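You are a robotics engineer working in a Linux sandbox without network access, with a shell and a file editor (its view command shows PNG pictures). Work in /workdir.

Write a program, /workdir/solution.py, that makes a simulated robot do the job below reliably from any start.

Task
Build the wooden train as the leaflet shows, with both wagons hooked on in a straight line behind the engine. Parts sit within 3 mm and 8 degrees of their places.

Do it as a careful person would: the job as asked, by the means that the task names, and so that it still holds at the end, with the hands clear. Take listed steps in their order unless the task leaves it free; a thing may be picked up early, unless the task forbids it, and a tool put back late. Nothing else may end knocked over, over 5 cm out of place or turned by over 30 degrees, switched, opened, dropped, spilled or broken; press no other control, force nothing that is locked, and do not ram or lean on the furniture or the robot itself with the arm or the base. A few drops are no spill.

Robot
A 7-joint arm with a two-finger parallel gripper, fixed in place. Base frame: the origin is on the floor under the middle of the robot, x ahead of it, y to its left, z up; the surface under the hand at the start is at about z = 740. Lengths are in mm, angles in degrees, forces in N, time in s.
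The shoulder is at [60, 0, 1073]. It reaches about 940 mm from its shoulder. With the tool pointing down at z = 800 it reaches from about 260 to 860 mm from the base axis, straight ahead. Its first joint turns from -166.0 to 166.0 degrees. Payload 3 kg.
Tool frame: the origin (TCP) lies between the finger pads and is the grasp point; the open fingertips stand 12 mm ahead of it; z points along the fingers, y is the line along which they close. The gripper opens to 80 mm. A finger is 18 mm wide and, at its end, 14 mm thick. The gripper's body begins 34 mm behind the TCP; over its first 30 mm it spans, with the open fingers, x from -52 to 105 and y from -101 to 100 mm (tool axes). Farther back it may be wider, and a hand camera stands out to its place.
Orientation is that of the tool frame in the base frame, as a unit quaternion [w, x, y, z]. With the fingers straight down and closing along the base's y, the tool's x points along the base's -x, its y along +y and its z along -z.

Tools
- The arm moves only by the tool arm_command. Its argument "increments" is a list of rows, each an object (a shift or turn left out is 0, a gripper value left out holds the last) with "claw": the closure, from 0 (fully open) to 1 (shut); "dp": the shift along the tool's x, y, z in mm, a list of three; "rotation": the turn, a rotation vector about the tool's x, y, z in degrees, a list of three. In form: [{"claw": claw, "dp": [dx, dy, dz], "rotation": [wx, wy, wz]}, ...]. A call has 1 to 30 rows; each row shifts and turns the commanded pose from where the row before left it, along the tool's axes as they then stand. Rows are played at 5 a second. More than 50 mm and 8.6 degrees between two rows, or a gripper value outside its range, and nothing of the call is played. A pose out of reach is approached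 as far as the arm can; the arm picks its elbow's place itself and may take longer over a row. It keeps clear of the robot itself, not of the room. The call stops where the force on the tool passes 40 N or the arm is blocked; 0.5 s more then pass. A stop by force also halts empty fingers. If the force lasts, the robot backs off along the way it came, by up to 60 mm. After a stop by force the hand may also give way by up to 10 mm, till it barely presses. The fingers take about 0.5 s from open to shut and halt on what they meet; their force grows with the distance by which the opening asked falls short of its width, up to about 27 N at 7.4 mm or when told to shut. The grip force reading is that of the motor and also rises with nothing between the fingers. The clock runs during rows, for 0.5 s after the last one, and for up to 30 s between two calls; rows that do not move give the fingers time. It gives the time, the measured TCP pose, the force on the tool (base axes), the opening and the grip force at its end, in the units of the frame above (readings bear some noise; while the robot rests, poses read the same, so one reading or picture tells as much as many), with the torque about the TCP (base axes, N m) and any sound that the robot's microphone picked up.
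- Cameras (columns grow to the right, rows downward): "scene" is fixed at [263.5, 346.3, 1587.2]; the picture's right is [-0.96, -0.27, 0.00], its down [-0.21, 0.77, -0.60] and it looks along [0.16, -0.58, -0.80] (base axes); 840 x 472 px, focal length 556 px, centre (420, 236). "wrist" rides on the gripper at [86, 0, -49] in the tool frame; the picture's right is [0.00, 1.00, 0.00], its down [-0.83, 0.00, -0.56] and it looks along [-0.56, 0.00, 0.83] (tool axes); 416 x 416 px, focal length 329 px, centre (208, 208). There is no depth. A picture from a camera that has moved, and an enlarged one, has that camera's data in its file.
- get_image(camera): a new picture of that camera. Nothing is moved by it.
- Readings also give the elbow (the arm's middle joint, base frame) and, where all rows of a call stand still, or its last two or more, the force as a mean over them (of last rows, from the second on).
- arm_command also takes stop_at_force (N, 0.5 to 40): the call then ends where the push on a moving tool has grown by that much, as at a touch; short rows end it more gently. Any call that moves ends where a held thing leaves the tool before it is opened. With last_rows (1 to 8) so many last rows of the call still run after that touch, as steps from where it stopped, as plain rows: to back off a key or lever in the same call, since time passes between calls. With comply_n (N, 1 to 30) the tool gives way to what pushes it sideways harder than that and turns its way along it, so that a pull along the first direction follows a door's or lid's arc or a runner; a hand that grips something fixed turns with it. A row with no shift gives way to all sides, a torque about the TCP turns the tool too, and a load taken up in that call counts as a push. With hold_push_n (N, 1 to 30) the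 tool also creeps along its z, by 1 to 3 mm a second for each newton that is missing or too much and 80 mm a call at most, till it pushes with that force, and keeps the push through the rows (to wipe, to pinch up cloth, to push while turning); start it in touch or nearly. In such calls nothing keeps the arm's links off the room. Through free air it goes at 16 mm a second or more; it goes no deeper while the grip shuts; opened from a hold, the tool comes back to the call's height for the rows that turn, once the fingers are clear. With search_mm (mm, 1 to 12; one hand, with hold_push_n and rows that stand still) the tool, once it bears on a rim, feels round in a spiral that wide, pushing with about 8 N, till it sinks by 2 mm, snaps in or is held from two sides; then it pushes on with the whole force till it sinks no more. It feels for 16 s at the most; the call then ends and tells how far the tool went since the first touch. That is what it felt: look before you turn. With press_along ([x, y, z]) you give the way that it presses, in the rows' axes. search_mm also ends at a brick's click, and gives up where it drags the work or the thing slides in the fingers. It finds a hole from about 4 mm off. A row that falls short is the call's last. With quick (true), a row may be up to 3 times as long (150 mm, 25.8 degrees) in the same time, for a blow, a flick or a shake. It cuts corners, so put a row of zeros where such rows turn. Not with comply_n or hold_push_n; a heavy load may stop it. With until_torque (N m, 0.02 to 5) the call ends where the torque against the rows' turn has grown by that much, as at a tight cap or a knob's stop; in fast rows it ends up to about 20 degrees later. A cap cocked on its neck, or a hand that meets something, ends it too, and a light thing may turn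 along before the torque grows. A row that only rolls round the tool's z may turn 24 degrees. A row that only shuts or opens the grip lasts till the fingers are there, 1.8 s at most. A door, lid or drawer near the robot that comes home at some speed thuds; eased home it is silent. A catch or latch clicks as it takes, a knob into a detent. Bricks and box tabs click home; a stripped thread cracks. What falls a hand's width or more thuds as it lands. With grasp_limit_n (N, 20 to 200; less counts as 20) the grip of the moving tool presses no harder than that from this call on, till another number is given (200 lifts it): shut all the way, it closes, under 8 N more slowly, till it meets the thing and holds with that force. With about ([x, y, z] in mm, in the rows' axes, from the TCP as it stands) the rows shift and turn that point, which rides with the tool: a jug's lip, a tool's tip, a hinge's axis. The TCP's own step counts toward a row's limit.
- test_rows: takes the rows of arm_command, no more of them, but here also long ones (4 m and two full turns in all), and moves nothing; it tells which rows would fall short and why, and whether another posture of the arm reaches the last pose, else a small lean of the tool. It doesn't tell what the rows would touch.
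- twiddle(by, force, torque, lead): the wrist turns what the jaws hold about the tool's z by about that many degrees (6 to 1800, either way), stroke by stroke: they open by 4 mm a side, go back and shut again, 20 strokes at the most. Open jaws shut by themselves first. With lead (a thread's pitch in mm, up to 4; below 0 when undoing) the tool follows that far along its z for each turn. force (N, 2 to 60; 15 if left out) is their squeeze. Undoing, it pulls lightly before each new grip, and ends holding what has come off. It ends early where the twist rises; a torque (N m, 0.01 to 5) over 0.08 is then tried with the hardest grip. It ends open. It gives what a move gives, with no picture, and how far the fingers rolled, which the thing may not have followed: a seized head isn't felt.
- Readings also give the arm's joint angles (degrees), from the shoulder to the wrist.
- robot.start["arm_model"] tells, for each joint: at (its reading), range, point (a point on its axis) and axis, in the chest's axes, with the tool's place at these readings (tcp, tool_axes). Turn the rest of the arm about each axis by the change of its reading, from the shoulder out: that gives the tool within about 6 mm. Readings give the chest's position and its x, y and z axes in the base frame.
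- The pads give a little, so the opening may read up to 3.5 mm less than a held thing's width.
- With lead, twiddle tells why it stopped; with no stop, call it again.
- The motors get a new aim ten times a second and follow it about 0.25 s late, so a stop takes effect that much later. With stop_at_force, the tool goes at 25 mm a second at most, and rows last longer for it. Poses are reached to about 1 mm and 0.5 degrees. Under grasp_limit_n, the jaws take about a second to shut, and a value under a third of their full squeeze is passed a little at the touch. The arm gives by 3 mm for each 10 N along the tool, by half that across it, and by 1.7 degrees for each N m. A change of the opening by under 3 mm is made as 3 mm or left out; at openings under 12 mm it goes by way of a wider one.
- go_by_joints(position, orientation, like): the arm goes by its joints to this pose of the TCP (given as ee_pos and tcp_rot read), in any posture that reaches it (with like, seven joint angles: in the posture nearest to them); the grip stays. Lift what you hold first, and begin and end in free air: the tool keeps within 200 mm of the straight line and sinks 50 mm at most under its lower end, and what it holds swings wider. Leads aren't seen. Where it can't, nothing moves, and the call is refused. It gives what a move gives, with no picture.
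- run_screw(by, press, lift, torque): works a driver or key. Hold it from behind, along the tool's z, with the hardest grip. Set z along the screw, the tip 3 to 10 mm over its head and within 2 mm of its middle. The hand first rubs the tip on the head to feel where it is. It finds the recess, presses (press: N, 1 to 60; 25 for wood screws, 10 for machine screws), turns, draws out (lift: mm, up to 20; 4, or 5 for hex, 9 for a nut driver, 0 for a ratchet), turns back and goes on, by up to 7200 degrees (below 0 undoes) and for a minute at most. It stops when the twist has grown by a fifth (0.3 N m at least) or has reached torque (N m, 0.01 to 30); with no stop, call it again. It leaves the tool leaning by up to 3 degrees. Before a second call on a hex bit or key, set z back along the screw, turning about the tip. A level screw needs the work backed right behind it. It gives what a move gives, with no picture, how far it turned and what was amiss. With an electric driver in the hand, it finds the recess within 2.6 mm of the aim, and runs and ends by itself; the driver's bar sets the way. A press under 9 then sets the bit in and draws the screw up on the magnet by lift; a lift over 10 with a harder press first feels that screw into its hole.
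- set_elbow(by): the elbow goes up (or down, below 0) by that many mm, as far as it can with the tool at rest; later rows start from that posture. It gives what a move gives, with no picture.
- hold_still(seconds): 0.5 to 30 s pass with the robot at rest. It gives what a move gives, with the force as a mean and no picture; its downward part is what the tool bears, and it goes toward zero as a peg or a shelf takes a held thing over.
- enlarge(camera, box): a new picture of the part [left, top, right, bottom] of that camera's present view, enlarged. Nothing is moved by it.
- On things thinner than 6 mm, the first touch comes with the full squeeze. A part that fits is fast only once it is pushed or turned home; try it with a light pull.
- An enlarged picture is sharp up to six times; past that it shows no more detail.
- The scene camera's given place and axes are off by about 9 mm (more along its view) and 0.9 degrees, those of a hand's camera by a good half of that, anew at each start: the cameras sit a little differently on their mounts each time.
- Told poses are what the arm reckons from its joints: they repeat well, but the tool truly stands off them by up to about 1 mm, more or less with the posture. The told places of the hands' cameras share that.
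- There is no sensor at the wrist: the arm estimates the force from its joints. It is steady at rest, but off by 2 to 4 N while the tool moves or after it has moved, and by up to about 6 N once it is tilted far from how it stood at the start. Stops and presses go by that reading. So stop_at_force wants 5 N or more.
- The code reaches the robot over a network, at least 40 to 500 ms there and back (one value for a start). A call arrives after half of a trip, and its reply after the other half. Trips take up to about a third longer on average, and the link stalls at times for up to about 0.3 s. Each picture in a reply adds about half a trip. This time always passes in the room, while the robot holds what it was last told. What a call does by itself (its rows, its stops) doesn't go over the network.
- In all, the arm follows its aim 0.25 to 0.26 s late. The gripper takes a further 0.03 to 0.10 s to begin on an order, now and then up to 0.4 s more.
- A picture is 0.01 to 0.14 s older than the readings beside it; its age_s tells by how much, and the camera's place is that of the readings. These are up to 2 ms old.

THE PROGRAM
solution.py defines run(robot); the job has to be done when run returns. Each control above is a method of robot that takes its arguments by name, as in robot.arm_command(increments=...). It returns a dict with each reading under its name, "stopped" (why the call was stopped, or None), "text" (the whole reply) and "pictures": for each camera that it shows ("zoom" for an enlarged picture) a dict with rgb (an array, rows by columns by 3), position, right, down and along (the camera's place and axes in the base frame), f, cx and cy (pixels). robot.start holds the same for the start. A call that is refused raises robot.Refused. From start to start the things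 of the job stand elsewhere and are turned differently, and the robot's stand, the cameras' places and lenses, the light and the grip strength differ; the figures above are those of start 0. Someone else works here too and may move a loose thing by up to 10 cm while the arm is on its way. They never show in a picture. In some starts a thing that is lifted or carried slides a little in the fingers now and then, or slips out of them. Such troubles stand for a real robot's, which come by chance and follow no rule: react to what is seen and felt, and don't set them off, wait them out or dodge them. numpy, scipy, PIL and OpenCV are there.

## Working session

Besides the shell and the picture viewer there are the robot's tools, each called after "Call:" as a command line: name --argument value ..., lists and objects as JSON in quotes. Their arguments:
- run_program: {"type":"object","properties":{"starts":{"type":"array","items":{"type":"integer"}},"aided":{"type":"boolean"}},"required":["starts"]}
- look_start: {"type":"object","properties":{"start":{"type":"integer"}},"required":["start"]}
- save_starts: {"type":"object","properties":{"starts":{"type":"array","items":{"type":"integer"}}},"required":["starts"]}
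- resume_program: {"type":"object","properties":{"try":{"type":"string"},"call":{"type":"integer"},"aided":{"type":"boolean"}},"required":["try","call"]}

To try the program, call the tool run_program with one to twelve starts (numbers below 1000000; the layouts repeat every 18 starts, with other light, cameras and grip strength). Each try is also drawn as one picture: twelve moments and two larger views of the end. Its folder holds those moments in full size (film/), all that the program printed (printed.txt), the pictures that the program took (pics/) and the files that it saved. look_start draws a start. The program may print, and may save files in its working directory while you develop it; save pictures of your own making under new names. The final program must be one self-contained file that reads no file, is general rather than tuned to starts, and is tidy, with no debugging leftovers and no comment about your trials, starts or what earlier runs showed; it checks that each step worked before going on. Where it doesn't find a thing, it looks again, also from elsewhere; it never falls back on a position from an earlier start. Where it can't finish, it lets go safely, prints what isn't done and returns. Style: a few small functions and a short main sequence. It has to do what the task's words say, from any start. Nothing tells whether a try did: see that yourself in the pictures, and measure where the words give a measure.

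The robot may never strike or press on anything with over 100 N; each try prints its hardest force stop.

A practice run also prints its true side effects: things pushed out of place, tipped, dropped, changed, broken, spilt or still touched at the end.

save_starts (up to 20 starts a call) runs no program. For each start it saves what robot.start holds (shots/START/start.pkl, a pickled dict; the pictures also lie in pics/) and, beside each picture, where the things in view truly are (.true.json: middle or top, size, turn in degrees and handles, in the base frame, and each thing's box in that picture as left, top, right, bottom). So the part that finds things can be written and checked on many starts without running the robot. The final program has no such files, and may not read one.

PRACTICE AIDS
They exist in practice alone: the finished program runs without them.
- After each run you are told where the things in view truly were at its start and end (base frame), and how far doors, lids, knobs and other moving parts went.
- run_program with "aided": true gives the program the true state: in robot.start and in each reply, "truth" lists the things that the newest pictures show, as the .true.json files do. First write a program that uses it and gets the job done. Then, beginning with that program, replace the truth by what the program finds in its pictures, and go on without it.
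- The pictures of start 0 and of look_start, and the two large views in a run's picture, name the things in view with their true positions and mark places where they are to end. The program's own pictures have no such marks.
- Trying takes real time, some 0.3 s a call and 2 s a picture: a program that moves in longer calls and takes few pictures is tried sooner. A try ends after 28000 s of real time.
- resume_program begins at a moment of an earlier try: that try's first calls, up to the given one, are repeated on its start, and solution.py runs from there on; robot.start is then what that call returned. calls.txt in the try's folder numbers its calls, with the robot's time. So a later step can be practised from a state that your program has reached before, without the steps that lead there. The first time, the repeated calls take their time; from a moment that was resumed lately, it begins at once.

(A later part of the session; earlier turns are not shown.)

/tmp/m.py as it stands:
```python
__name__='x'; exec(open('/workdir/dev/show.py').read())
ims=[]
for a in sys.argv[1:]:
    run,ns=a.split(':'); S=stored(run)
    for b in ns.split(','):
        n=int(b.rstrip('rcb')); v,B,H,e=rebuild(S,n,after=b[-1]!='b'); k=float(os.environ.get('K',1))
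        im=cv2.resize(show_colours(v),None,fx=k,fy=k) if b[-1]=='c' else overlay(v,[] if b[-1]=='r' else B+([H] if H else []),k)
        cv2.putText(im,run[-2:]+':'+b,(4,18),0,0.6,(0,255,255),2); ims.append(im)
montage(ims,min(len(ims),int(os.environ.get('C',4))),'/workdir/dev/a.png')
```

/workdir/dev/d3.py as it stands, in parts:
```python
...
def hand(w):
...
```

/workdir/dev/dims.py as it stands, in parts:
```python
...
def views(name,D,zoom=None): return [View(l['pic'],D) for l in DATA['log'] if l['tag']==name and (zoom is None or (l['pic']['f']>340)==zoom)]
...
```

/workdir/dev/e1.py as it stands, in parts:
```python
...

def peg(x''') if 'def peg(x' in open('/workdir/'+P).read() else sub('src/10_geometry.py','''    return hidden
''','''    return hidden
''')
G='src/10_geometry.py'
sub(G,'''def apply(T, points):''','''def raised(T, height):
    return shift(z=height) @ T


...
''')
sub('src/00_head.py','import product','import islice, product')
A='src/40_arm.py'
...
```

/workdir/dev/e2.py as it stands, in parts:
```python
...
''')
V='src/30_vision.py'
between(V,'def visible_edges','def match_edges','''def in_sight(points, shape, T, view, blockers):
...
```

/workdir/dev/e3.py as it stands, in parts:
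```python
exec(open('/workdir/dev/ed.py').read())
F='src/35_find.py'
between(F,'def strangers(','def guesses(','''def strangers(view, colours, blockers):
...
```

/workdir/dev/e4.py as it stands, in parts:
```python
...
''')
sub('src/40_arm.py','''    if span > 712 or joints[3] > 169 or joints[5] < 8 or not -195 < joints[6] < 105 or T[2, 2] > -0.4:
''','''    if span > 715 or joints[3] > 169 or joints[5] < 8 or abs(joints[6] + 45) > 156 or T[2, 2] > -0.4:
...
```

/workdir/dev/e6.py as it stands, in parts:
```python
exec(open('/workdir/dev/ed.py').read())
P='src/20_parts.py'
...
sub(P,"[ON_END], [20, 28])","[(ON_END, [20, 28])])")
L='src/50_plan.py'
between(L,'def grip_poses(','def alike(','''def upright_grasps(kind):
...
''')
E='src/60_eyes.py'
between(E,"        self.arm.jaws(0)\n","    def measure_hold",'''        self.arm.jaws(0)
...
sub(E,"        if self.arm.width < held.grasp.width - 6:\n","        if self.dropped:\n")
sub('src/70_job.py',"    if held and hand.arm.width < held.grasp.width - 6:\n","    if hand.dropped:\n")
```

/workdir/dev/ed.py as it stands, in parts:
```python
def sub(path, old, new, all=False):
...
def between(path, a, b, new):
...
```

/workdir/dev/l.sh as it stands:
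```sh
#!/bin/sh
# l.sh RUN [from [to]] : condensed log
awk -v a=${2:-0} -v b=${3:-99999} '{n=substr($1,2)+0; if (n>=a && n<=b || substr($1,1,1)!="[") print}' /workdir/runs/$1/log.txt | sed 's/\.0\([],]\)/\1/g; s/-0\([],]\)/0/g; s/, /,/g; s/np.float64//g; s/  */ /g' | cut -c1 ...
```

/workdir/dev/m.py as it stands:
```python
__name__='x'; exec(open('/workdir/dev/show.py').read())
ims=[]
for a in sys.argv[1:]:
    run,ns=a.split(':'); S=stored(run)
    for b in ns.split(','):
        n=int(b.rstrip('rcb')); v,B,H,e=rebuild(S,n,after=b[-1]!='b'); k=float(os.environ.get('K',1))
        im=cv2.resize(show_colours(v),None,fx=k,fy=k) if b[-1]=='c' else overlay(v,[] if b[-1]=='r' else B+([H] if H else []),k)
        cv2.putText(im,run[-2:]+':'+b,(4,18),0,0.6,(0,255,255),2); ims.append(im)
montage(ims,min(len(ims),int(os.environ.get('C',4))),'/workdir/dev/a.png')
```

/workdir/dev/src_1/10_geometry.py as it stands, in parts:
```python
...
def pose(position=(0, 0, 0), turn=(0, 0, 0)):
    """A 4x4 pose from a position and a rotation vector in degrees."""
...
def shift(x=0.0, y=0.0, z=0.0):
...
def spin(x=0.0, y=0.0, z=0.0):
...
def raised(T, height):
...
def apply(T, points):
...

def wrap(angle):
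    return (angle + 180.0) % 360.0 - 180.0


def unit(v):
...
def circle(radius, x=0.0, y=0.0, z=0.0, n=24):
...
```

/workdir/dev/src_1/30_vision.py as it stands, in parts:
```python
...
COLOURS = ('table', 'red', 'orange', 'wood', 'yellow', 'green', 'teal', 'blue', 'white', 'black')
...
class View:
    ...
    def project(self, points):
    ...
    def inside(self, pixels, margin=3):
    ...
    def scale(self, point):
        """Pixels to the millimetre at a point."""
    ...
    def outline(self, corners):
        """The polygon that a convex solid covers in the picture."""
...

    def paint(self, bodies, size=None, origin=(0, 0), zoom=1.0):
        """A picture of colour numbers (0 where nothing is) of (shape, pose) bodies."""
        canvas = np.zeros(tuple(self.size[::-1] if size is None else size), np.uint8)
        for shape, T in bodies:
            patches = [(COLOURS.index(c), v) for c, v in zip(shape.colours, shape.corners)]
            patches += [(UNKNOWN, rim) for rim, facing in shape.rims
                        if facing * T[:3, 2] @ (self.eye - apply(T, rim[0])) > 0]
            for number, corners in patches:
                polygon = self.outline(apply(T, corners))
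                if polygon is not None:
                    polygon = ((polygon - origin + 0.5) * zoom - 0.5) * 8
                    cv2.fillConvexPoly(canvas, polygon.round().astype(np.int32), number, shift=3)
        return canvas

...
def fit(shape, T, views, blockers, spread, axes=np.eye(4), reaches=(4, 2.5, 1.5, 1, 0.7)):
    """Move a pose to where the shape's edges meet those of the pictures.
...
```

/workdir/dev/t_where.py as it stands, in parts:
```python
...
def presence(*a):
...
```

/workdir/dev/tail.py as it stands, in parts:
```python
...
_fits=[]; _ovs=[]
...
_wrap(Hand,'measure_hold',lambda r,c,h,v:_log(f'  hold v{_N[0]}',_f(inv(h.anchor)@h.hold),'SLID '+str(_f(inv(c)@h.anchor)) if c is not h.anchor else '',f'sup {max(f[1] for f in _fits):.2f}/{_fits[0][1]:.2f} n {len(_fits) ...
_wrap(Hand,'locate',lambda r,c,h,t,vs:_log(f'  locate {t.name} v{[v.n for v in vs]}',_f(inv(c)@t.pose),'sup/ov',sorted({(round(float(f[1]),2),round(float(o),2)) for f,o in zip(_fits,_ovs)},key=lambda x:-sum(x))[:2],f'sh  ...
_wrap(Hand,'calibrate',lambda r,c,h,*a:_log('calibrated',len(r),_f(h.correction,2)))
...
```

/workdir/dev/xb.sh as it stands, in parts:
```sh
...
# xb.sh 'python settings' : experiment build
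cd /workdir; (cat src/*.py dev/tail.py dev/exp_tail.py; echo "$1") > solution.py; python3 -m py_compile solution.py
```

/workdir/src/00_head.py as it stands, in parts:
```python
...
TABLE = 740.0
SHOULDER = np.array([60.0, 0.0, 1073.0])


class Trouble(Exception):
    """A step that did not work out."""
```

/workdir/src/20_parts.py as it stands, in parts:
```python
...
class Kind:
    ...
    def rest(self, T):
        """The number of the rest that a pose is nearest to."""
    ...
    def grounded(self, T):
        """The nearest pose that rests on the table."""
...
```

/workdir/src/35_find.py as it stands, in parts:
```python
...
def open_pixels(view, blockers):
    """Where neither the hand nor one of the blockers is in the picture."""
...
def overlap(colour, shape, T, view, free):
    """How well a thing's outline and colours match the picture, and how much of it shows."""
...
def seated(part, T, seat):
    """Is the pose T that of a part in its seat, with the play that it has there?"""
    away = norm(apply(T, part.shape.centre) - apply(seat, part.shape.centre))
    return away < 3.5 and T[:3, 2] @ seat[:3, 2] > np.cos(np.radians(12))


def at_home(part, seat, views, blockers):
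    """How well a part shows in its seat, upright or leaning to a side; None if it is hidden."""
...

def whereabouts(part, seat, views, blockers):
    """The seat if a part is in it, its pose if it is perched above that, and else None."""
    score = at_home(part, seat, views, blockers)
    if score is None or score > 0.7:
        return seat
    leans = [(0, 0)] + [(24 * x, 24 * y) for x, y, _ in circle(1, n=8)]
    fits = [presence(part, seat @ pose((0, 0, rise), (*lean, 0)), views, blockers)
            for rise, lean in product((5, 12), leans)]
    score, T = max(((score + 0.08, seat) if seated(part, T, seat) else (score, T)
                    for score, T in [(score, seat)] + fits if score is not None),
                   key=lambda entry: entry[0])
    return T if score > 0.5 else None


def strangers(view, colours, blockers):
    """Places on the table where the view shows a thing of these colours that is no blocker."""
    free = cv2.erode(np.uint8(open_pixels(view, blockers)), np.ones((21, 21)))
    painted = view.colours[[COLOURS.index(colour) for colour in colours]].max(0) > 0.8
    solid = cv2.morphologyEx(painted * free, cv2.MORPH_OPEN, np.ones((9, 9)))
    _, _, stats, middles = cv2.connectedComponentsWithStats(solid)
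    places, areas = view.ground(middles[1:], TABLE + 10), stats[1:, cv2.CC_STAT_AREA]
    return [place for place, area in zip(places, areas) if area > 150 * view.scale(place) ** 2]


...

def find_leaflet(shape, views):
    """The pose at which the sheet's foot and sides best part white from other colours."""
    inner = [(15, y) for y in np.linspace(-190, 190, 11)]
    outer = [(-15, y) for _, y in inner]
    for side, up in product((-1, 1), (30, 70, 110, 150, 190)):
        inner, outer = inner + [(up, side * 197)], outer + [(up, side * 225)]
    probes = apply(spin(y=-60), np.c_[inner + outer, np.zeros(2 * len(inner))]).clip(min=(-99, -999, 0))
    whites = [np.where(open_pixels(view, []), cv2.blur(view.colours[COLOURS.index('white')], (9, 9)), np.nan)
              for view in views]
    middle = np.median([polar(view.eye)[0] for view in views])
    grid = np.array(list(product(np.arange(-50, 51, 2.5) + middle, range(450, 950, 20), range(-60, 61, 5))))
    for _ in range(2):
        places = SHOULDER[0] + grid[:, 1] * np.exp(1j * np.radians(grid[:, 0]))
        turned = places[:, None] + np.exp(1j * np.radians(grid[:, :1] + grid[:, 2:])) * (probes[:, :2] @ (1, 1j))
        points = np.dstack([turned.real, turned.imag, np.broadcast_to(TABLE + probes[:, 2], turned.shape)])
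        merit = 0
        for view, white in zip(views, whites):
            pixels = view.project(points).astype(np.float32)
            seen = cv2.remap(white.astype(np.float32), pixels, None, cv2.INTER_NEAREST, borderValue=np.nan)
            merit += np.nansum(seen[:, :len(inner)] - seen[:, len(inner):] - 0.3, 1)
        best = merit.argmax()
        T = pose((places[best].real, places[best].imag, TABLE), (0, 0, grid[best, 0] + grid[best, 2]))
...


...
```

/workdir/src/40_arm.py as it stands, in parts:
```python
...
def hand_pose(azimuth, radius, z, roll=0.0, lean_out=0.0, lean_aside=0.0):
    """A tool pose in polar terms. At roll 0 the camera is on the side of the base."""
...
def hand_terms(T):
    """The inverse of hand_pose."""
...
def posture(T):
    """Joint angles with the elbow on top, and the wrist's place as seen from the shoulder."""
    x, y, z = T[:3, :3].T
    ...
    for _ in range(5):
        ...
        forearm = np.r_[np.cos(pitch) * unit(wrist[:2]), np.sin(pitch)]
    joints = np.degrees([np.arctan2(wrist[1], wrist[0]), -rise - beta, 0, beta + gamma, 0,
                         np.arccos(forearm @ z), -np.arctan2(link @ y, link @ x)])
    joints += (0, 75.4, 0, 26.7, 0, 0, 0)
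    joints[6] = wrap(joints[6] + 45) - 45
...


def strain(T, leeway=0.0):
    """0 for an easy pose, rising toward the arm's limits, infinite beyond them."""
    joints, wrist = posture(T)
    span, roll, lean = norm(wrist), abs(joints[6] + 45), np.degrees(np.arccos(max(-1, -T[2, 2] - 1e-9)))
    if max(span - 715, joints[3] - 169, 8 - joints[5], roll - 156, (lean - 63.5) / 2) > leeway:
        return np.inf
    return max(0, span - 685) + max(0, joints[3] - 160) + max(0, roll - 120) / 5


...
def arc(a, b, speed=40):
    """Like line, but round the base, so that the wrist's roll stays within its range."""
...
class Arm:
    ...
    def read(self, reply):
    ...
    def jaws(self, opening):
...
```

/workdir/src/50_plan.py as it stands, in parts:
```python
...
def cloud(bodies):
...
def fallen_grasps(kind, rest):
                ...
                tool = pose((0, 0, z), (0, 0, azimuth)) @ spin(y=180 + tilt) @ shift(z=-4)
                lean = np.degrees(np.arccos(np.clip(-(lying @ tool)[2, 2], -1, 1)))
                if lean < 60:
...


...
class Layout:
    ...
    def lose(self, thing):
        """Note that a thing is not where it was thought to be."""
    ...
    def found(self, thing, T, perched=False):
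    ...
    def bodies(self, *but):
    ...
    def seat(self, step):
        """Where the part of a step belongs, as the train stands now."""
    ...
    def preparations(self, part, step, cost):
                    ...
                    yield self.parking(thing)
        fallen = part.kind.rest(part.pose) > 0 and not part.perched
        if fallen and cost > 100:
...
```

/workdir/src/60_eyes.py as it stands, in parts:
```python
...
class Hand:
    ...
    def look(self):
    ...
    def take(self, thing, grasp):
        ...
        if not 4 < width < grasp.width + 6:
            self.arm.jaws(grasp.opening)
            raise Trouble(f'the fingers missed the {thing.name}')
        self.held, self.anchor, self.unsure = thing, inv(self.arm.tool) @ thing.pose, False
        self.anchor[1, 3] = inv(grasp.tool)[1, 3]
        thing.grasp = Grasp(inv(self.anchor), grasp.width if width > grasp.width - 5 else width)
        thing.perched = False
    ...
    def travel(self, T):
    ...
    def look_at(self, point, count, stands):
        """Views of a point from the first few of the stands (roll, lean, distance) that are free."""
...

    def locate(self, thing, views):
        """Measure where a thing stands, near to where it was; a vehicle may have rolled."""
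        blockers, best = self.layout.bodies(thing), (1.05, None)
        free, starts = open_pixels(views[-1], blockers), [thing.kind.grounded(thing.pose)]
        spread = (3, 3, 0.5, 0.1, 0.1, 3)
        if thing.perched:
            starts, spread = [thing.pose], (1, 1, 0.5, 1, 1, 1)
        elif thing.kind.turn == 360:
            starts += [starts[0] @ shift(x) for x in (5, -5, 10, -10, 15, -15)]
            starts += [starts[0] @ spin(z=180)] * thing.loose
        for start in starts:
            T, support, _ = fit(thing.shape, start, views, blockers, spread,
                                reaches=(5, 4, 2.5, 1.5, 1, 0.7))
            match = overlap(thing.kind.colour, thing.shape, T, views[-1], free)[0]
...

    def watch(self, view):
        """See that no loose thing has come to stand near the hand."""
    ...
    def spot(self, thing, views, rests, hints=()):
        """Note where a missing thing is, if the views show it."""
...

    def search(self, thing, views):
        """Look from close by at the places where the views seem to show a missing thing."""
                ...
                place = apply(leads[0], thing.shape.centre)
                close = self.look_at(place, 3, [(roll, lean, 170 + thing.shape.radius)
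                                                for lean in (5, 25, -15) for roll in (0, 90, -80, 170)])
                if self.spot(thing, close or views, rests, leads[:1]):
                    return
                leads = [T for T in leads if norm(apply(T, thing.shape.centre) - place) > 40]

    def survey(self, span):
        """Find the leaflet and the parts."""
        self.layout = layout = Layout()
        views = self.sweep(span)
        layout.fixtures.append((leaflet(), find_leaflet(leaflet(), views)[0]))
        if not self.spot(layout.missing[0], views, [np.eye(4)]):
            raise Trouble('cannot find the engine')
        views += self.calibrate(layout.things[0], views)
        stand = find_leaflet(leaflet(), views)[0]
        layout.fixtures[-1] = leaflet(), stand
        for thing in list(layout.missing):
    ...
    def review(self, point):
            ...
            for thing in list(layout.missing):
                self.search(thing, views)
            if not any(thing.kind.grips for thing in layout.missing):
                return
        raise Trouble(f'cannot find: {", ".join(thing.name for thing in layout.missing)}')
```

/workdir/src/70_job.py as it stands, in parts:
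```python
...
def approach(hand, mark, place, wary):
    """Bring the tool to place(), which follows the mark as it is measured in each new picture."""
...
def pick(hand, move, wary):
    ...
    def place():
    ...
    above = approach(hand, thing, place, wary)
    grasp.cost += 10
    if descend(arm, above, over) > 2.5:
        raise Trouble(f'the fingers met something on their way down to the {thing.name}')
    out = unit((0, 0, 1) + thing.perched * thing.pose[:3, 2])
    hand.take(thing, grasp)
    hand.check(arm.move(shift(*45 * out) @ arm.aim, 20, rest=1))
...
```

```bash
cd /workdir && for r in 026 027 028 029 030 031 032; do echo "== $r"; sed -n '/^def run/,$p' runs/${r}_start9/solution.py | cut -c1-220 | head -14; tail -5 runs/${r}_start9/printed.txt | cut -c1-200; done
```

```text
== 026
def run(robot):
    x=X(robot); rng=np.random.default_rng(0)
    robot.get_image(camera='wrist')
    g=lambda:next(([*map(int,t['centre'])] for t in x.r['truth'] if t['name']=='black chimney'),None)
    print(x.r['ee_pos'],x.r['grip_width'])
    L=[]
    for i in range(25):
        x.jaws(37); c=g(); L.append(c)
        if i and (c is None or np.abs(np.subtract(c,L[0])).max()>5): print('POP',i,L[-3:]); break
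        x.jaws(0)
        v=np.r_[rng.uniform(-.7,.7,2),0]
    else: print('fine',L[0],L[-1])
[831.0, -58.0, 776.4] 23.8
fine [830, -59, 763] [829, -59, 763]
== 027
def run(robot):
    x=X(robot)
    if not x.free(): return
    print(x.r['ee_pos'])
    x.jaws(45); x.go((0,0,12)); x.turn((0,0,90)); print(x.r['ee_pos'],x.r['joint angles'])
    if not x.cycles('along',20): return
    x.turn((0,0,-90))
    if not x.cycles('high across',20): return
[685.9, 11.9, 832.4]
[686.2, 11.4, 844.7] [6.8, 31.5, -6.3, 109.8, 7.5, 39.5, 17.6]
shut w22.4 g39.9 F[0.3, 4.0, -0.1] ch[688, 11, 819, -125]
[0.4 0.1 0. ] w22.4 g39.6 F[0.2, 4.0, -0.1] ch[688, 11, 819, -125]
along 11 w37.3 g0.0 F[0.4, 3.6, -0.5] ch[583, -9, 785, 53] POP
== 028
def run(robot):
    x=X(robot)
    if not x.free(): return
    y=x.R[:,1]; x.jaws(32); out=[]
    x.go(-3.5*y)
    for i in range(30):
        x.go((7 if i%2==0 else -7)*y)
        if not x.note(f'rock {i}'): break
        out.append(x.L[-1].split('ch')[-1])
    print(i,out[:6])
29 ['[686, 11, 818, -117]', '[688, 11, 818, -117]', '[686, 11, 818, -117]', '[688, 11, 818, -117]', '[686, 12, 818, -117]', '[688, 11, 818, -117]']
== 029
def run(robot):
    x=X(robot)
    if not x.free(): return
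    y=x.R[:,1]; lat=np.array([0.93,-0.37,0]); p0=np.array(x.r['ee_pos'])
    x.go(1.3*lat)
    for off in range(4):
        out=[]
        for i in range(10):
            a=x.pic(); x.jaws(0); x.note('shut'); b=x.pic(); out.append(x.dshift(a,b))
            x.jaws(37)
            if not x.note(f'{off} {i}'): print(((x.r['ee_pos']-p0)@lat).round(2),out); return
        print(((x.r['ee_pos']-p0)@lat).round(2),out[:2],out[-1])
        if off>0: x.go(0.5*lat)
1.12 [[0.03, -0.17], [0.1, -0.38]] [-0.03, -0.01]
1.28 [[0.02, 0.0], [0.0, -0.01]] [0.05, -0.17]
1.32 [[-0.01, -0.03], [-0.0, -0.01]] [-0.05, -0.0]
2.12 [[0.02, -0.07], [0.03, 0.14]] [0.04, -0.06]
== 030
def run(robot):
    x=X(robot)
    if not x.free(): return
    for o in (24.2,23.9,23.7,23.5,23.2):
        x.jaws(o); print(o,x.r['grip_width'],x.r['grip_force']); x.jaws(37)
        if not x.note('probe'): return
    if not x.cycles('light',25,shut=23.5): return
    if not x.cycles('limit',20,grasp_limit_n=20,seed=1): return
23.5 23.8 0.0
23.2 23.4 2.5
shut w23.8 g0.0 F[-0.5, 4.1, 1.3] ch[686, 12, 818, -119] dome[672, -19, 813, -97]
[-1.   0.6  0. ] w23.8 g0.6 F[-0.2, 4.4, 1.0] ch[685, 12, 818, -119] dome[672, -19, 813, -97]
light 1 w36.6 g0.0 F[-0.2, 4.4, 1.0] ch[682, 12, 819, -123] dome[683, -17, 818, -164] POP
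== 031
def run(robot):
    x=X(robot)
    if not x.free(): return
    x.go(0.7*np.array([0.93,-0.37,0]))
    x.turn((3,0,0),about=(0,0,30))
    if not x.cycles('tilt3',20): return
    x.turn((-6,0,0),about=(0,0,30))
    if not x.cycles('tilt-3',20,seed=2): return
shut w23.4 g40.5 F[-1.9, 2.5, -0.2] ch[685, 12, 818, -117] dome[672, -19, 813, -97]
[-1.   0.6  0. ] w23.4 g40.5 F[-0.8, 2.2, -0.3] ch[684, 13, 818, -117] dome[672, -18, 813, -96]
tilt3 1 w37.6 g0.0 F[-1.0, 2.3, -0.3] ch[420, -116, 769, 94] dome[548, -47, 761, -144] POP
== 032
def run(robot):
    x=X(robot); x.go((0,0,15)); rng=np.random.default_rng(0)
    P=lambda:np.array(x.r['ee_pos'])
    def step(v,rest=0): x.r=robot.arm_command(increments=[{'dp':(x.R.T@np.array(v,float)).tolist()}]+[{}]*rest)
    for ax in (0,1):
        p=P(); o=[]
        for s in [1]*6+[-1]*12+[1]*6:
            step(np.eye(3)[ax]*0.3*s); o.append(round(float((P()-p)[ax]),1))
        print(ax,o)
    for gain in (1.0,0.7):
      for k in range(6):
        d=np.r_[rng.uniform(-1,1,2),0]; tgt=P()+d; o=[]
        for i in range(5):
            step((tgt-P())*(1 if i==0 else gain)); o.append((P()-tgt).round(1).tolist())
0.7 [ 0.5 -0.6] -0.2,-0.6 -0.2,-0.5 -0.2,-0.5 0.4,0.7 -0.2,-0.3 0.5
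0.7 [0.7 0.1] -0.6,0.0 0.8,-0.1 0.1,0.3 0.1,0.1 0.1,0.1 -0.2
0.7 [-0.4 -0.2] -0.1,-0.8 -0.3,0.8 -0.1,-0.6 0.3,0.2 0.3,0.1 0.2
0.7 [-0.9 -0.8] -0.2,0.7 -0.9,-0.2 0.5,0.1 0.5,0.1 -1.0,-0.0 0.8
0.7 [0.3 0.3] -0.2,-0.3 0.3,0.4 0.3,0.3 -0.1,-0.5 0.3,0.5 -0.1
```

```bash
cd /workdir && cat dev/show.py; W=200 dev/l.sh 055_start1 74 82; W=220 dev/l.sh 055_start16 218 224; W=200 dev/l.sh 055_start1 165 189; K=1 C=4 python3 dev/m.py 055_start1:34b 055_start16:82,83,84
```

```text
# show.py RUN n1 n2 ... : overlays of stored views (model as it was at the NEXT stored view)
exec(open('/workdir/dev/load.py').read())
K=catalogue(); LEAF=leaflet()
def stored(run): return pickle.load(open(f'/workdir/runs/{run}/views.pkl','rb'))
def rebuild(S,n,after=True):
    e=S[n-1]; nx=S[min(n,len(S)-1)] if after else e
    v=View(dict(e['cam'],rgb=cv2.imdecode(e['rgb'],-1)),nx['D'],tint=nx['tint']); v.tool=v.told@inv(e['mount']); v.cover=[(hand_shape(round(e['width'])),v.tool)]
    B=[]
    for name,T,load in nx['things']:
        if name==e['held'] and (name!='churn' or norm(T[:3,3]-v.tool[:3,3])<120): continue
        B+=[(K[name].shape,T)]+[(K[p].shape,T@s) for p,s in load]
    H=(K[e['held']].shape,v.tool@(nx['hold'] if nx['held']==e['held'] else e['hold'])) if e['held'] else None
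    return v,B,H,e
if __name__=='__main__' and len(sys.argv)>2:
    S=stored(sys.argv[1]); ims=[]; k=float(os.environ.get('K',1))
    for a in sys.argv[2:]:
        n=int(a.rstrip('rc')); v,B,H,e=rebuild(S,n)
        im=cv2.resize(show_colours(v),None,fx=k,fy=k) if a[-1]=='c' else overlay(v,[] if a[-1]=='r' else B+([H] if H else []),k)
        cv2.putText(im,a,(4,18),0,0.6,(0,255,255),2); ims.append(im)
    montage(ims,min(len(ims),int(os.environ.get('C',4))),'/workdir/dev/a.png')
[74 t131] locate engine v[32] [0,-0.1,-0.2,0 -0.2,0.2] sup/ov [(0.72,0.83),(0.68,0.84)] sh 0.81
[74 t131] load 32 boiler 0.93,cab 0.90
[74 t131] MOVE 2 roof seat cost 21 grip [0,0,16] 42 from [26,375,756,60,-6,-10] to [-17,530,831,26,-11,-5]
[75 t133] jaws 55 55.0 0.1
[78 t143] travel [26,375,834,60,-6,-10] err [-0.2,0.4,0 -0.1,0.1,0 j [46.6,4.3,-18.6,155.8,-19,28,-40.5]
[79 t143] locate roof v[33] [-0.3,0.3,-0.5,0 0 0.5] sup/ov [(0.93,0.91)] sh 1.00
[80 t145] close [-11.8,0.3,54.2,0.1,0,-0.5] err [0.2,-0.2,0.1,0 0.1,0]
[81 t145] LOST roof
[81 t145] TROUBLE the roof is not where it was v34 [0] [0]
[82 t147] move [17.7,0 -83.3,0,0,0 err [0.1,-0.7,-0.4,0 0.1,0] F [-0.6,-0.1,-0.4] 
[218 t277] travel [45,519,914,-7,0,0 err [-0.2,-0.6,-0.1,0.1,-0.1,0] j [50.1,8.7,-4.7,133.4,1,37.8,5.8]
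[220 t284] travel [45,583,914,174,0 0] err [0.1,1.1,0 0.1,-0.1,0] j [31.9,18.3,13,119.7,-5.8,42.7,-170.2]
[222 t287] travel [42,569,914,126,0 0] err [0.5,0.1,-0.2,0 -0.1,0] j [35.5,15.9,6.8,122.7,-2.8,41.6,-124.6]
[223 t287] locate engine v[81,82,83] [-0.1,-0.2,0.5,0,0.1,0.3] sup/ov [(0.78,0.86),(0.44,0.78)] sh 1.00
[223 t287] inspected 83 boiler 0.89,cab 0.83,roof 0.88,dome 0.61
[223 t287] MOVE 3 dome seat cost 59 grip [0,0,26] 22 from [45,551,822,84,0 0 to [45,551,822,84,0,0]
[224 t290] jaws 35 35.0 0.0
[165 t276] move [17.8,-4.8,-35.5,0,0,0 err [0.2,0.2,-0.2,0,0 0.1] F [-0.6,0.7,0.3] 
[165 t276] TROUBLE not in v62 [0.74] [0.47,0.61]
[167 t284] travel [-13,468,991,0 -15,0] err [-0.2,0.1,0,-0.1,-0.1,-0.2] j [3,0.4,-16,128.1,0.2,66.4,-0.3]
[168 t284] hold v63 [0.1,-0.5,0.3,0 0 -0.1] sup 0.71/0.71 n 1 sh 0.38 w 21.2
[169 t288] travel [-15,503,994,72,-6,-19] err [-0.1,0.1,-0.4,0.1,-0.2,0.1] j [4,2.1,-13.6,127.3,-20.5,60.4,-54.8]
[170 t288] hold v64 [0.1,-0.3,0.3,0 0 0 sup 0.74/0.68 n 28 sh 0.38 w 21.2
[171 t294] travel [-11,504,994,-72,-6,19] err [0.1,0.9,-1.1,-0.1,0 -0.2] j [0.1,2.6,-16.8,126.6,21.9,61.1,53.7]
[172 t294] hold v65 [0.1,-0.4,0.4,0 0 -0.1] sup 0.74/0.74 n 1 sh 0.38 w 21.2
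[172 t294] parking dome 0 [449.4,-155.7,740,0 0 -171.8]
[172 t294] TROUBLE no clear way for the hand v65 [0.96,1] [0,0]
[173 t300] travel [-11,464,991,0 -15,0] err [-0.3,0.6,-0.7,-0.2,-0.1,0.4] j [2.5,-0.4,-13.3,128.9,0.1,66.3,0.4]
[174 t300] hold v66 [0.1,-0.5,0.3,0 0 -0.1] sup 0.71/0.71 n 1 sh 0.38 w 21.2
[175 t304] travel [-13,498,994,72,-6,-19] err [-0.6,-0.6,-0.8,-0.1,0,-0.1] j [3.8,1.6,-11.1,127.8,-20.7,60.7,-54.6]
[176 t304] hold v67 [0 0,0,0 0,0] SLID [0.5,-0.2,0.5,0,-1.5,0 sup 0.76/0.65 n 28 sh 0.38 w 21.2
[177 t310] travel [-9,500,994,-72,-6,19] err [-0.1,1.2,-0.7,0 0.2,0 j [-0.3,1.9,-14.3,127.4,21.7,60.9,54]
[178 t310] hold v68 [0,-0.1,0.1,0,0,0 sup 0.72/0.72 n 1 sh 0.36 w 21.2
[178 t310] parking dome 0 [494.4,9.3,740,0,0,61.2]
[180 t319] travel [2,435,824,61,-13,-24] err [0.4,-0.6,-1,0.1,0,-0.1] j [14.8,16.8,-6.9,137.3,-28.1,46.2,-32.1]
[181 t319] hold v69 [0 -0.1,0.1,0 0,-0.1] sup 0.79/0.79 n 1 sh 0.36 w 21.2
[182 t321] close [-18.3,-0.3,35.6,0,0,0 err [0,-0.5,-0.5,0.1,0,-0.1]
[183 t321] hold v70 [0 -0.1,0.1,0 0,-0.1] sup 0.79/0.79 n 1 sh 0.36 w 21.2
[184 t324] descend 23 TOUCH 3.3 fix [0 0,0,0,0 0 err [1.2,-0.8,-3.1,0,0.1,-0.1] F [-1.5,1.2,1.3]
[185 t324] hold v71 [0 0.2,-0.1,0,0,0 sup 0.69/0.69 n 28 sh 0.36 w 21.1
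[185 t324] lowered True dome [-0.2,0.1,-0.2,0,0.2,0.1]
[186 t325] jaws 35 35.1 0.0
[187 t327] move [36.5,0.6,-71.2,0 0 0 err [0.2,-0.3,0.4,0.1,0,-0.1] F [-2.1,-0.1,0.2] 
[188 t327] LOST dome
[188 t327] TROUBLE the dome is not where it was v72 [0] [0]
[189 t328] move [9.6,0.2,-18.8,0 0,0] err [-0.4,-0.4,0.1,0.1,0,-0.1] F [-1.4,-0.7,0.5] 
```

View /workdir/dev/a.png

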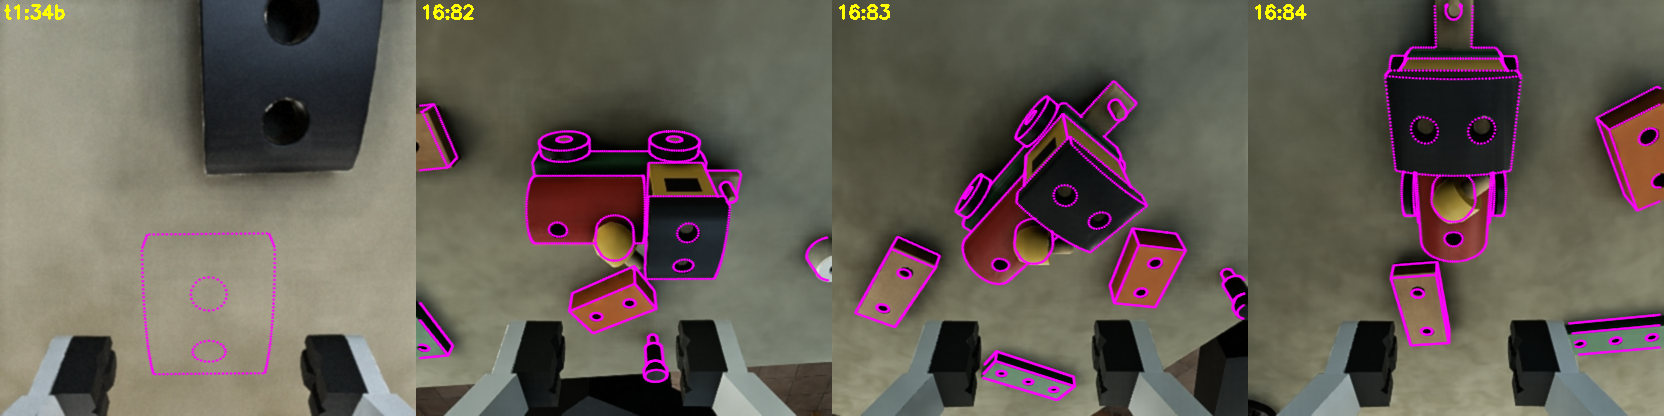

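```bash
cd /workdir && cat > dev/t_dbg.py <<'EOF'
exec(open('/workdir/dev/load.py').read())
for a,b in (((-9,500,994,-72,-6,19),(-9,555,850,206,38,19)),((-9,500,994,0,-6,0),(-6,687,850,196,40,12))):
    A,B=hand_pose(*a),hand_pose(*b); print(hand_terms(B).round())
    for rise in (0,60):
      z=max(a[2],b[2])+rise
      for T in arc(hand_pose(a[0],a[1],z,*a[3:]),hand_pose(b[0],b[1],z,*b[3:]))[::5]+[B]:
        j,w=posture(T); print(hand_terms(T).round(),j.round(),round(norm(w)),strain(T,3))
      break
EOF
python3 dev/t_dbg.py
```

```text
[ -9. 555. 850. 206.  38.  19.]
[ -9. 500. 994. -70.  -6.  19.] [-15.   2.   0. 128.   0.  60.  52.] 459 0.0
[ -9. 507. 994. -39.  -1.  19.] [-14.   0.   0. 130.   0.  54.  19.] 447 0.0
[ -9. 513. 994.  -6.   4.  19.] [-14.  -1.   0. 133.   0.  48. -17.] 434 0.0
[ -9. 520. 994.  27.  10.  19.] [-13.  -2.   0. 135.   0.  42. -53.] 423 0.0
[ -9. 526. 994.  60.  15.  19.] [-12.  -2.   0. 137.   0.  36. -91.] 412 0.0
[ -9. 533. 994.  93.  20.  19.] [ -11.   -2.    0.  139.    0.   30. -129.] 404 0.0
[ -9. 539. 994. 127.  25.  19.] [ -10.   -2.    0.  140.    0.   24. -169.] 399 0.8831185558479205
[ -9. 546. 994. 160.  31.  19.] [  -8.   -1.    0.  140.    0.   20. -211.] 397 inf
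[ -9. 552. 994. 193.  36.  19.] [ -7.  -0.   0. 140.   0.  17. 107.] 398 6.352909762951731
[ -9. 555. 850. 206.  38.  19.] [ -7.  20.   0. 131.   0.  20.  44.] 446 0.0
[ -6. 687. 850. 196.  40.  12.]
[ -9. 502. 994.   2.  -6.   0.] [ -9.   0.   0. 129.   0.  56.  -2.] 455 0.0
[ -9. 530. 994.  32.   1.   2.] [ -9.   2.   0. 129.   0.  48. -34.] 455 0.0
[ -8. 560. 994.  63.   9.   4.] [ -9.   4.   0. 129.   0.  39. -69.] 456 0.0
[ -8. 590. 994.  95.  16.   6.] [  -8.    6.    0.  128.    0.   30. -105.] 459 0.0
[ -7. 621. 994. 126.  24.   8.] [  -7.   10.    0.  126.    0.   21. -144.] 467 0.0
[ -7. 651. 994. 158.  31.  10.] [  -5.   14.    0.  124.    0.   14. -185.] 480 4.076537849137617
[ -6. 681. 994. 190.  39.  12.] [  -5.   18.    0.  121.    0.   10. -217.] 491 inf
[ -6. 687. 850. 196.  40.  12.] [ -2.  36.   0. 115.   0.  14. 108.] 520 6.693210370282475
```

```bash
cd /workdir && cat dev/t_where.py && python3 - <<'EOF'
exec(open('/workdir/dev/ed.py').read())
sub('src/40_arm.py','''    joints = np.degrees([np.arctan2(wrist[1], wrist[0]), -rise - beta, 0, beta + gamma, 0,
                         np.arccos(forearm @ z), -np.arctan2(link @ y, link @ x)])
''','''    left = unit(np.array([-wrist[1], wrist[0], 0]))
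    joints = np.degrees([np.arctan2(wrist[1], wrist[0]), -rise - beta, 0, beta + gamma,
                         np.arctan2(z @ left, z @ np.cross(left, forearm)),
                         np.arccos(forearm @ z), -np.arctan2(link @ y, link @ x)])
''')
sub('src/40_arm.py','''    span, roll, lean = norm(wrist), abs(joints[6] + 45), np.degrees(np.arccos(max(-1, -T[2, 2] - 1e-9)))
    if max(span - 715, joints[3] - 169, 8 - joints[5], roll - 156, (lean - 63.5) / 2) > leeway:
        return np.inf
''','''    span, roll = norm(wrist), abs(joints[6] + 45)
    if max(span - 715, joints[3] - 169, (abs(joints[4]) - 80) / 5, 10 - joints[5], roll - 156,
           (between(T[:3, 2], -UP) - 63.5) / 2) > leeway:
        return np.inf
''')
sub('src/00_head.py','SHOULDER = np.array([60.0, 0.0, 1073.0])\n','SHOULDER = np.array([60.0, 0.0, 1073.0])\nUP = np.array([0.0, 0.0, 1.0])\n')
sub('src/10_geometry.py','''def wrap(angle):''','''def between(a, b):
    """The angle between two unit vectors."""
    return np.degrees(np.arccos(np.clip(a @ b, -1, 1)))


def wrap(angle):''')
sub('src/50_plan.py',"lean = np.degrees(np.arccos(np.clip(-(lying @ tool)[2, 2], -1, 1)))","lean = between((lying @ tool)[:3, 2], -UP)")
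sub('src/50_plan.py',"fallen = part.kind.rest(part.pose) > 0 and not part.perched","fallen = part.kind.rest(part.pose) > 0")
sub('src/35_find.py',"T[:3, 2] @ seat[:3, 2] > np.cos(np.radians(12))","between(T[:3, 2], seat[:3, 2]) < 12")
sub('src/30_vision.py','''    def paint(self, bodies, size=None, origin=(0, 0), zoom=1.0):''','''    def paint(self, bodies, size=None, origin=(0, 0), zoom=1.0, only=None):''')
sub('src/30_vision.py','''                polygon = self.outline(apply(T, corners))
''','''                polygon = self.outline(apply(T, corners)) if only in (None, number) else None
''')
between('src/35_find.py','def whereabouts(','def strangers(','''def colour_peak(colour, places, views, blockers):
    """The point by one of the places where the views show most of a colour that no blocker has."""
    number, maps = COLOURS.index(colour), []
    for view in views:
        known = cv2.dilate(view.paint(view.cover + blockers, only=number), np.ones((5, 5)))
        blur = min(6 * view.scale(places.mean(0)), 15)
        maps.append(cv2.GaussianBlur(view.colours[number] * (known == 0), (0, 0), blur))
    for _ in range(2):
        merit = 0
        for view, spare in zip(views, maps):
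            columns, rows = view.project(places).clip(0, view.size - 1).astype(int).T
            merit += spare[rows, columns] * view.inside(view.project(places))
        peak = places[merit.argmax()]
        places = peak + np.array(list(product(range(-12, 13, 2), repeat=3)))
    return peak


def askew(part, places, views, blockers):
    """Scores and poses of a round part that lies anyhow by one of the places."""
    peak = colour_peak(part.kind.colour, places, views, blockers)
    body = [c for paint, c in zip(part.shape.colours, part.shape.corners) if paint != 'wood']
    middle = (np.vstack(body).min(0) + np.vstack(body).max(0)) / 2
    for tilt, azimuth in product((25, 60, 90, 120, 155), range(0, 360, 45)):
        start = pose(peak, (0, 0, azimuth)) @ spin(y=tilt) @ shift(*-middle)
        score, T = presence(part, start, views, blockers, (2, 2, 2, 8, 8, 8))
        if score is not None:
            azimuth = np.degrees(np.arctan2(T[1, 2], T[0, 2]))
            yield score, pose(T[:3, 3], (0, 0, azimuth)) @ spin(y=between(T[:3, 2], UP))


def whereabouts(part, seat, views, blockers):
    """The seat if a part is in it, its pose if it is perched above that, and else None."""
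    score = at_home(part, seat, views, blockers)
    if score is None or score > 0.7:
        return seat
    leans = [(0, 0)] + [(24 * x, 24 * y) for x, y, _ in circle(1, n=8)]
    fits = [presence(part, seat @ pose((0, 0, rise), (*lean, 0)), views, blockers)
            for rise, lean in product((5, 12), leans)]
    if part.kind.turn == 0:
        fits += askew(part, apply(seat, part.shape.skin + 8 * UP), views, blockers)
    score, T = max(((score + 0.08, seat) if seated(part, T, seat) else (score, T)
                    for score, T in [(score, seat)] + fits if score is not None),
                   key=lambda entry: entry[0])
    return T if score > 0.5 else None


''')
sub('src/70_job.py',"out = unit((0, 0, 1) + thing.perched * thing.pose[:3, 2])","out = unit(UP + (thing.kind.rest(thing.pose) == 0) * thing.pose[:3, 2])")
between('src/60_eyes.py','    def locate(self, thing, views):','    def watch(','''    def locate(self, thing, views):
        """Measure where a thing is, near to where it was."""
        blockers = self.layout.bodies(thing)
        if thing.perched:
            score, T = presence(thing, thing.pose, views, blockers, (1, 1, 0.5, 1, 1, 1))
        else:
            score, T = standing(thing, views, blockers)
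        if score is not None and score < 0.52:
            self.layout.lose(thing)
            raise Trouble(f'the {thing.name} is not where it was')
        thing.pose = T

''')
sub('src/35_find.py','def find_leaflet(','''def standing(thing, views, blockers):
    """Score and pose of a thing on the table, near to where it was; a vehicle may have rolled."""
    free, starts = open_pixels(views[-1], blockers), [thing.kind.grounded(thing.pose)]
    if thing.kind.turn == 360:
        starts += [starts[0] @ shift(x) for x in (5, -5, 10, -10, 15, -15)]
        starts += [starts[0] @ spin(z=180)] * thing.loose
    best = 0.0, thing.pose
    for start in starts:
        T, support, _ = fit(thing.shape, start, views, blockers, (3, 3, 0.5, 0.1, 0.1, 3),
                            reaches=(5, 4, 2.5, 1.5, 1, 0.7))
        match = overlap(thing.kind.colour, thing.shape, T, views[-1], free)[0]
        if support > 0.4 and match > 0.2 and (support + match) / 2 > best[0] + 0.005:
            best = (support + match) / 2, T
        if support > 0.85 and match > 0.8:
            break
    return best


def find_leaflet(''')
sub('src/60_eyes.py','''                leads = [T for T in leads if norm(apply(T, thing.shape.centre) - place) > 40]
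''','''                leads = [T for T in leads if norm(apply(T, thing.shape.centre) - place) > 40]

    def search_aloft(self, thing, views):
        """Look for a missing round part on top of the other things."""
        blockers = self.layout.bodies()
        places = cloud([t.body for t in self.layout.things if not t.grasp]) + 11 * UP
        peak = colour_peak(thing.kind.colour, places, views, blockers)
        fits = askew(thing, places[norm(places - peak, axis=1) < 40], self.close_up(thing, peak), blockers)
        score, T = max(fits, key=lambda entry: entry[0], default=(0, None))
        if score > 0.6:
            self.layout.found(thing, T, perched=True)
''')
sub('src/60_eyes.py','''                close = self.look_at(place, 3, [(roll, lean, 170 + thing.shape.radius)
                                                for lean in (5, 25, -15) for roll in (0, 90, -80, 170)])
                if self.spot(thing, close or views, rests, leads[:1]):''','''                if self.spot(thing, self.close_up(thing, place), rests, leads[:1]):''')
sub('src/60_eyes.py','''    def search(self, thing, views):''','''    def close_up(self, thing, place):
        stands = [(roll, lean, 170 + thing.shape.radius + back)
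                  for back, lean, roll in product((0, 100), (5, 25, -15), (0, 90, -80, 170))]
        return self.look_at(place, 3, stands) or [self.look()]

    def search(self, thing, views):''')
sub('src/60_eyes.py','''                self.search(thing, views)
''','''                self.search(thing, views)
                if span and thing in layout.missing and thing.kind.turn == 0:
                    self.search_aloft(thing, views)
''')
sub('src/70_job.py','''    arm.jaws(grasp.opening)
    hand.travel(raised(place(), 55))
    above = approach(hand, thing, place, wary)
    grasp.cost += 10
''','''    grasp.cost += 10
    arm.jaws(grasp.opening)
    hand.travel(raised(place(), 55))
    above = approach(hand, thing, place, wary)
''')
sub('dev/tail.py',"f'sh {_fits[0][2]:.2f}'),lambda h,t,vs","f'sh {_fits[0][2]:.2f}' if _fits else ''),lambda h,t,vs")
EOF
```

```text
__name__='x'; exec(open('/workdir/dev/show.py').read())
_p=presence; LOG=[]
def presence(*a):
    r=_p(*a); LOG.append(r); return r
def case(run,ns,car='engine'):
    S=stored(run); R=[rebuild(S,n) for n in ns]; vs=[r[0] for r in R]; e=S[ns[0]-1]
    name,T,load=[t for t in e['things'] if t[0]==car][0]
    B=[(K[n].shape,P) for n,P,_ in e['things'] if n!=car]
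    full=K[car].shape.joined([(K[p].shape,s) for p,s in load])
    T,sup,_=fit(full,T,vs,B,(3,3,.5,.1,.1,3),reaches=(5,4,2.5,1.5,1,.7)); out=[]
    for p,s in load:
        LOG.clear(); t=time.time(); part=Thing(p,K[p]); seat=T@s
        W=whereabouts(part,seat,vs,B+[(K[car].shape,T)]+[(K[q].shape,T@u) for q,u in load if u is not s])
        if LOG[0][0] is None: out.append(f'{p} hidden'); continue
        ins=[r for r in LOG if r[0] is not None and seated(part,r[1],seat)]; outs=[r for r in LOG if r[0] is not None and not seated(part,r[1],seat)]
        b=lambda L:(lambda r:f'{r[0]:.2f}{twist(inv(seat)@r[1])[:5].round().astype(int).tolist()}')(max(L,key=lambda r:r[0])) if L else '-'
        out.append(f'{p} {"SEAT" if W is seat else "GONE" if W is None else "PERCH"} {b(ins)} {b(outs) if len(LOG)>1 else ""} {time.time()-t:.1f}s')
    print(run,ns,f'{sup:.2f}',*out,sep='\n  ' if len(sys.argv)>1 else ' | ')
if 'CASES' in os.environ:
    for c in eval(os.environ['CASES']): case(*c)
```

```bash
cd /workdir && grep -h "locate engine v\[[0-9]*, " runs/055_start8/log.txt runs/054_start*/log.txt runs/053_start*/log.txt -H | sed 's/runs\///; s/\/log.txt:[^ ]* [^ ]* *locate engine v/ /; s/\] .*/]/' | awk '{printf "%s; ",$0}'; echo; grep -H "inspected" runs/054_start*/log.txt runs/053_start*/log.txt | sed 's/runs\///; s/log.txt//; s/boiler.*roof [0-9.]*//' | cut -c1-100 | head -40
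```

```text
055_start8 [21, 22]; 055_start8 [35, 36]; 055_start8 [42, 43]; 055_start8 [49, 50]; 055_start8 [56, 57]; 055_start8 [60, 61, 62]; 055_start8 [67, 68, 69]; 055_start8 [74, 75, 76]; 055_start8 [81, 82, 83]; 055_start8 [88, 89, 90]; 055_start8 [95, 96, 97]; 054_start1 [21, 22]; 054_start1 [28, 29]; 054_start1 [35, 36]; 054_start1 [42, 43]; 054_start1 [56, 57]; 054_start1 [69, 70, 71]; 054_start1 [75, 76]; 054_start1 [88, 89, 90]; 054_start1 [144, 145]; 054_start1 [159, 160]; 054_start1 [177, 178]; 054_start16 [21, 22]; 054_start16 [28, 29]; 054_start16 [35, 36]; 054_start16 [42, 43]; 054_start16 [53, 54]; 054_start16 [65, 66]; 054_start16 [84, 85]; 054_start17 [22, 23]; 054_start17 [29, 30]; 054_start17 [36, 37]; 054_start17 [44, 45]; 054_start17 [60, 61]; 054_start17 [72, 73]; 054_start17 [97, 98]; 054_start17 [108, 109, 110]; 054_start17 [143, 144]; 054_start17 [154, 155]; 054_start17 [175, 176]; 054_start17 [191, 192]; 054_start17 [203, 204]; 054_start17 [213, 214]; 054_start17 [229, 230]; 054_start17 [249, 250]; 054_start17 [262, 263, 264]; 054_start9 [21, 22]; 054_start9 [28, 29]; 054_start9 [35, 36]; 054_start9 [42, 43]; 054_start9 [58, 59]; 054_start9 [71, 72]; 054_start9 [78, 79]; 054_start9 [85, 86]; 054_start9 [92, 93]; 054_start9 [107, 108]; 054_start9 [120, 121]; 054_start9 [134, 135, 136]; 054_start9 [172, 173]; 054_start9 [182, 183]; 054_start9 [203, 204]; 054_start9 [219, 220]; 054_start9 [232, 233]; 053_start13 [29, 30]; 053_start13 [36, 37]; 053_start13 [52, 53]; 053_start13 [52, 54]; 053_start13 [60, 61]; 053_start13 [67, 68]; 053_start13 [71, 72, 73]; 053_start14 [21, 22]; 053_start14 [28, 29]; 053_start14 [35, 36]; 053_start14 [42, 43]; 053_start14 [46, 47, 48]; 053_start15 [22, 23]; 053_start15 [29, 30]; 053_start15 [36, 37]; 053_start15 [43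, 44]; 053_start8 [21, 22]; 053_start8 [39, 40]; 053_start8 [46, 47]; 053_start8 [53, 54]; 053_start8 [60, 61]; 053_start8 [64, 65, 66]; 053_start8 [86, 87]; 
054_start1/:[165 t251]   inspected 71 , dome 0.62
054_start1/:[205 t304]   inspected 90 , dome 0.06, chimne 0.66
054_start17/:[249 t378]   inspected 110 , dome 0.06, chimne 0.60
054_start17/:[593 t791]   inspected 264 , chimne 0.08, dome 0.05
054_start9/:[314 t444]   inspected 136 , dome 0.04
```

```bash
cd /workdir && CASES="[('055_start16',[81,82,83]),('055_start8',[60,61,62]),('054_start1',[69,70,71]),('054_start1',[88,89,90]),('054_start17',[108,109,110]),('054_start17',[262,263,264]),('053_start13',[71,72,73]),('053_start14',[46,47,48]),('053_start8',[64,65,66])]" timeout 500 python3 dev/t_where.py | sed 's/boiler.*roof [^|]*|//' & cd /workdir; timeout 500 python3 dev/t_plan.py 0 1 2 3 4 5 6 7 9 10 11 12 | cut -c1-250; wait
```

```text
055_start16 | [81, 82, 83] | 0.78 |  dome PERCH 0.61[-1, 0, 0, 0, -1] 0.73[15, -17, 25, -102, 48] 4.5s
055_start8 | [60, 61, 62] | 0.68 |  dome PERCH 0.45[1, -1, 0, -7, 0] 0.84[-3, -1, 7, -18, 19] 4.6s
054_start1 | [69, 70, 71] | 0.72 |  dome SEAT 0.62[0, 0, 0, 0, -1] 0.68[1, 5, 4, 13, 14] 4.4s
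054_start1 | [88, 89, 90] | 0.60 |  dome GONE 0.06[0, 1, 0, 7, 0] 0.21[-1, -1, 11, -21, 20] 4.2s | chimney SEAT 0.66[0, 1, 0, 7, 0] 0.44[-6, 7, 13, 14, 21] 4.4s
054_start17 | [108, 109, 110] | 0.63 |  dome GONE 0.06[0, 0, 0, -7, 0] 0.14[0, 1, 12, 15, 19] 4.5s | chimney SEAT 0.60[0, 0, 0, 7, 1] 0.41[7, 6, 66, 150, 70] 4.7s
054_start17 | [262, 263, 264] | 0.57 |  chimney GONE 0.08[0, 0, 0, -6, 0] 0.14[-34, -15, 24, -3, 60] 4.9s | dome GONE 0.06[0, 1, 0, 7, 0] 0.18[-1, -2, 12, -23, 23] 4.5s
053_start13 | [71, 72, 73] | 0.69 |  dome PERCH 0.45[0, 0, 0, 0, 0] 0.84[6, 1, 14, -52, -1] 4.5s | chimney SEAT 0.66[2, 0, 0, 7, -1] 0.41[0, 1, 12, 3, 0] 4.5s
053_start14 | [46, 47, 48] | 0.66 |  dome GONE 0.05[0, -1, 0, -7, 0] 0.17[0, 0, 11, 4, -23] 3.9s
053_start8 | [64, 65, 66] | 0.64 |  dome SEAT 0.84[-1, 0, 0, -7, 0] - 0.2s | chimney GONE 0.11[2, 1, 3, 1, 0] 0.16[-24, 25, 29, 2, 22] 4.5s
0 16 boiler 22 t12/12 | roof 27 t12/12 | dome 56 t12/12 | chimney 15 t12/12 | PARK teal block 49 t12/12 r0 l0 | goods wagon 28 t24/24 | PARK orange block 25 t0/0 r0 l0 | white ring 44 t12/12 | teal block 23 t12/12 | plank 47 t12/12 | PARK lamp 12 t12
1 16 roof 21 t12/12 | chimney 15 t12/12 | goods wagon 23 t12/12 | teal block 23 t12/12 | plank 32 t12/12 | PARK churn 0 t0/0 r0 l0 | churn 32 t12/12 16s
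2 16 boiler 34 t12/12 | roof 21 t12/12 | PARK churn 0 t0/0 r0 l0 | goods wagon 25 t12/12 | orange block 73 t0/0 | white ring 44 t12/12 | plank 27 t12/12 | PARK churn 0 t0/0 r0 l0 | lamp 21 t12/12 16s
3 16 cab 29 t12/12 | PARK teal block 0 t0/0 r0 l0 | PARK orange block 38 t12/12 r0 l0 | white ring 36 t0/0 | plank 27 t12/12 | lamp 57 t12/12 15s
4 6 boiler 23 t12/12 | roof 23 t12/12 | dome 55 t12/12 | PARK orange block 24 t12/12 r0 l0 | PARK teal block 13 t12/12 r0 l0 | PARK churn 0 t0/0 r0 l0 | PARK orange block 16 t12/12 r0 l0 | PARK orange block 16 t12/12 r0 l0 | PARK orange block 16 t12/
5 6 boiler 20 t12/12 | cab 40 t24/24 | dome 36 t0/0 | PARK white ring 0 t0/0 r0 l0 | PARK churn 0 t0/0 r0 l0 | PARK orange block 27 t24/24 r0 l0 | PARK orange block 12 t12/12 r0 l0 | PARK orange block 12 t12/12 r0 l0 | PARK orange block 12 t12/12 r0 
6 16 boiler 63 t24/24 | dome 36 t0/0 | PARK yellow ring 0 t0/0 r0 l0 | PARK churn 12 t12/12 r0 l0 | PARK orange block 29 t0/0 r0 l0 | churn 31 t12/12 | churn 32 t12/12 14s
7 16 PARK chimney 12 t12/12 r0 l0 | roof 23 t12/12 | dome 40 t0/0 | PARK goods wagon 56 t35/35 r0 l0 | plank 28 t12/12 | PARK lamp 0 t0/0 r0 l0 12s
9 16 boiler 21 t12/12 | goods wagon 13 t12/12 | lamp 39 t24/24 9s
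10 16 cab 16 t12/12 | dome 35 t0/0 | chimney 17 t12/12 | PARK orange block 6 t0/0 r0 l0 | PARK churn 12 t12/12 r0 l0 | goods wagon 25 t12/12 | PARK teal block 45 t12/12 r0 l0 | teal block 18 t12/12 | plank 54 t35/35 | churn 31 t12/12 | churn 31 t12/1
11 16 boiler 21 t12/12 | PARK dome 12 t12/12 r0 l0 | roof 28 t12/12 | dome 54 t12/12 | chimney 35 t24/24 | PARK white ring 0 t0/0 r0 l0 | PARK churn 12 t12/12 r0 l0 | goods wagon 26 t24/24 | PARK orange block 29 t0/0 r0 l0 | teal block 19 t12/12 | pl
12 16 PARK cab 45 t24/24 r0 l0 | chimney 15 t12/12 | goods wagon 12 t12/12 | yellow ring 19 t12/12 11s
```

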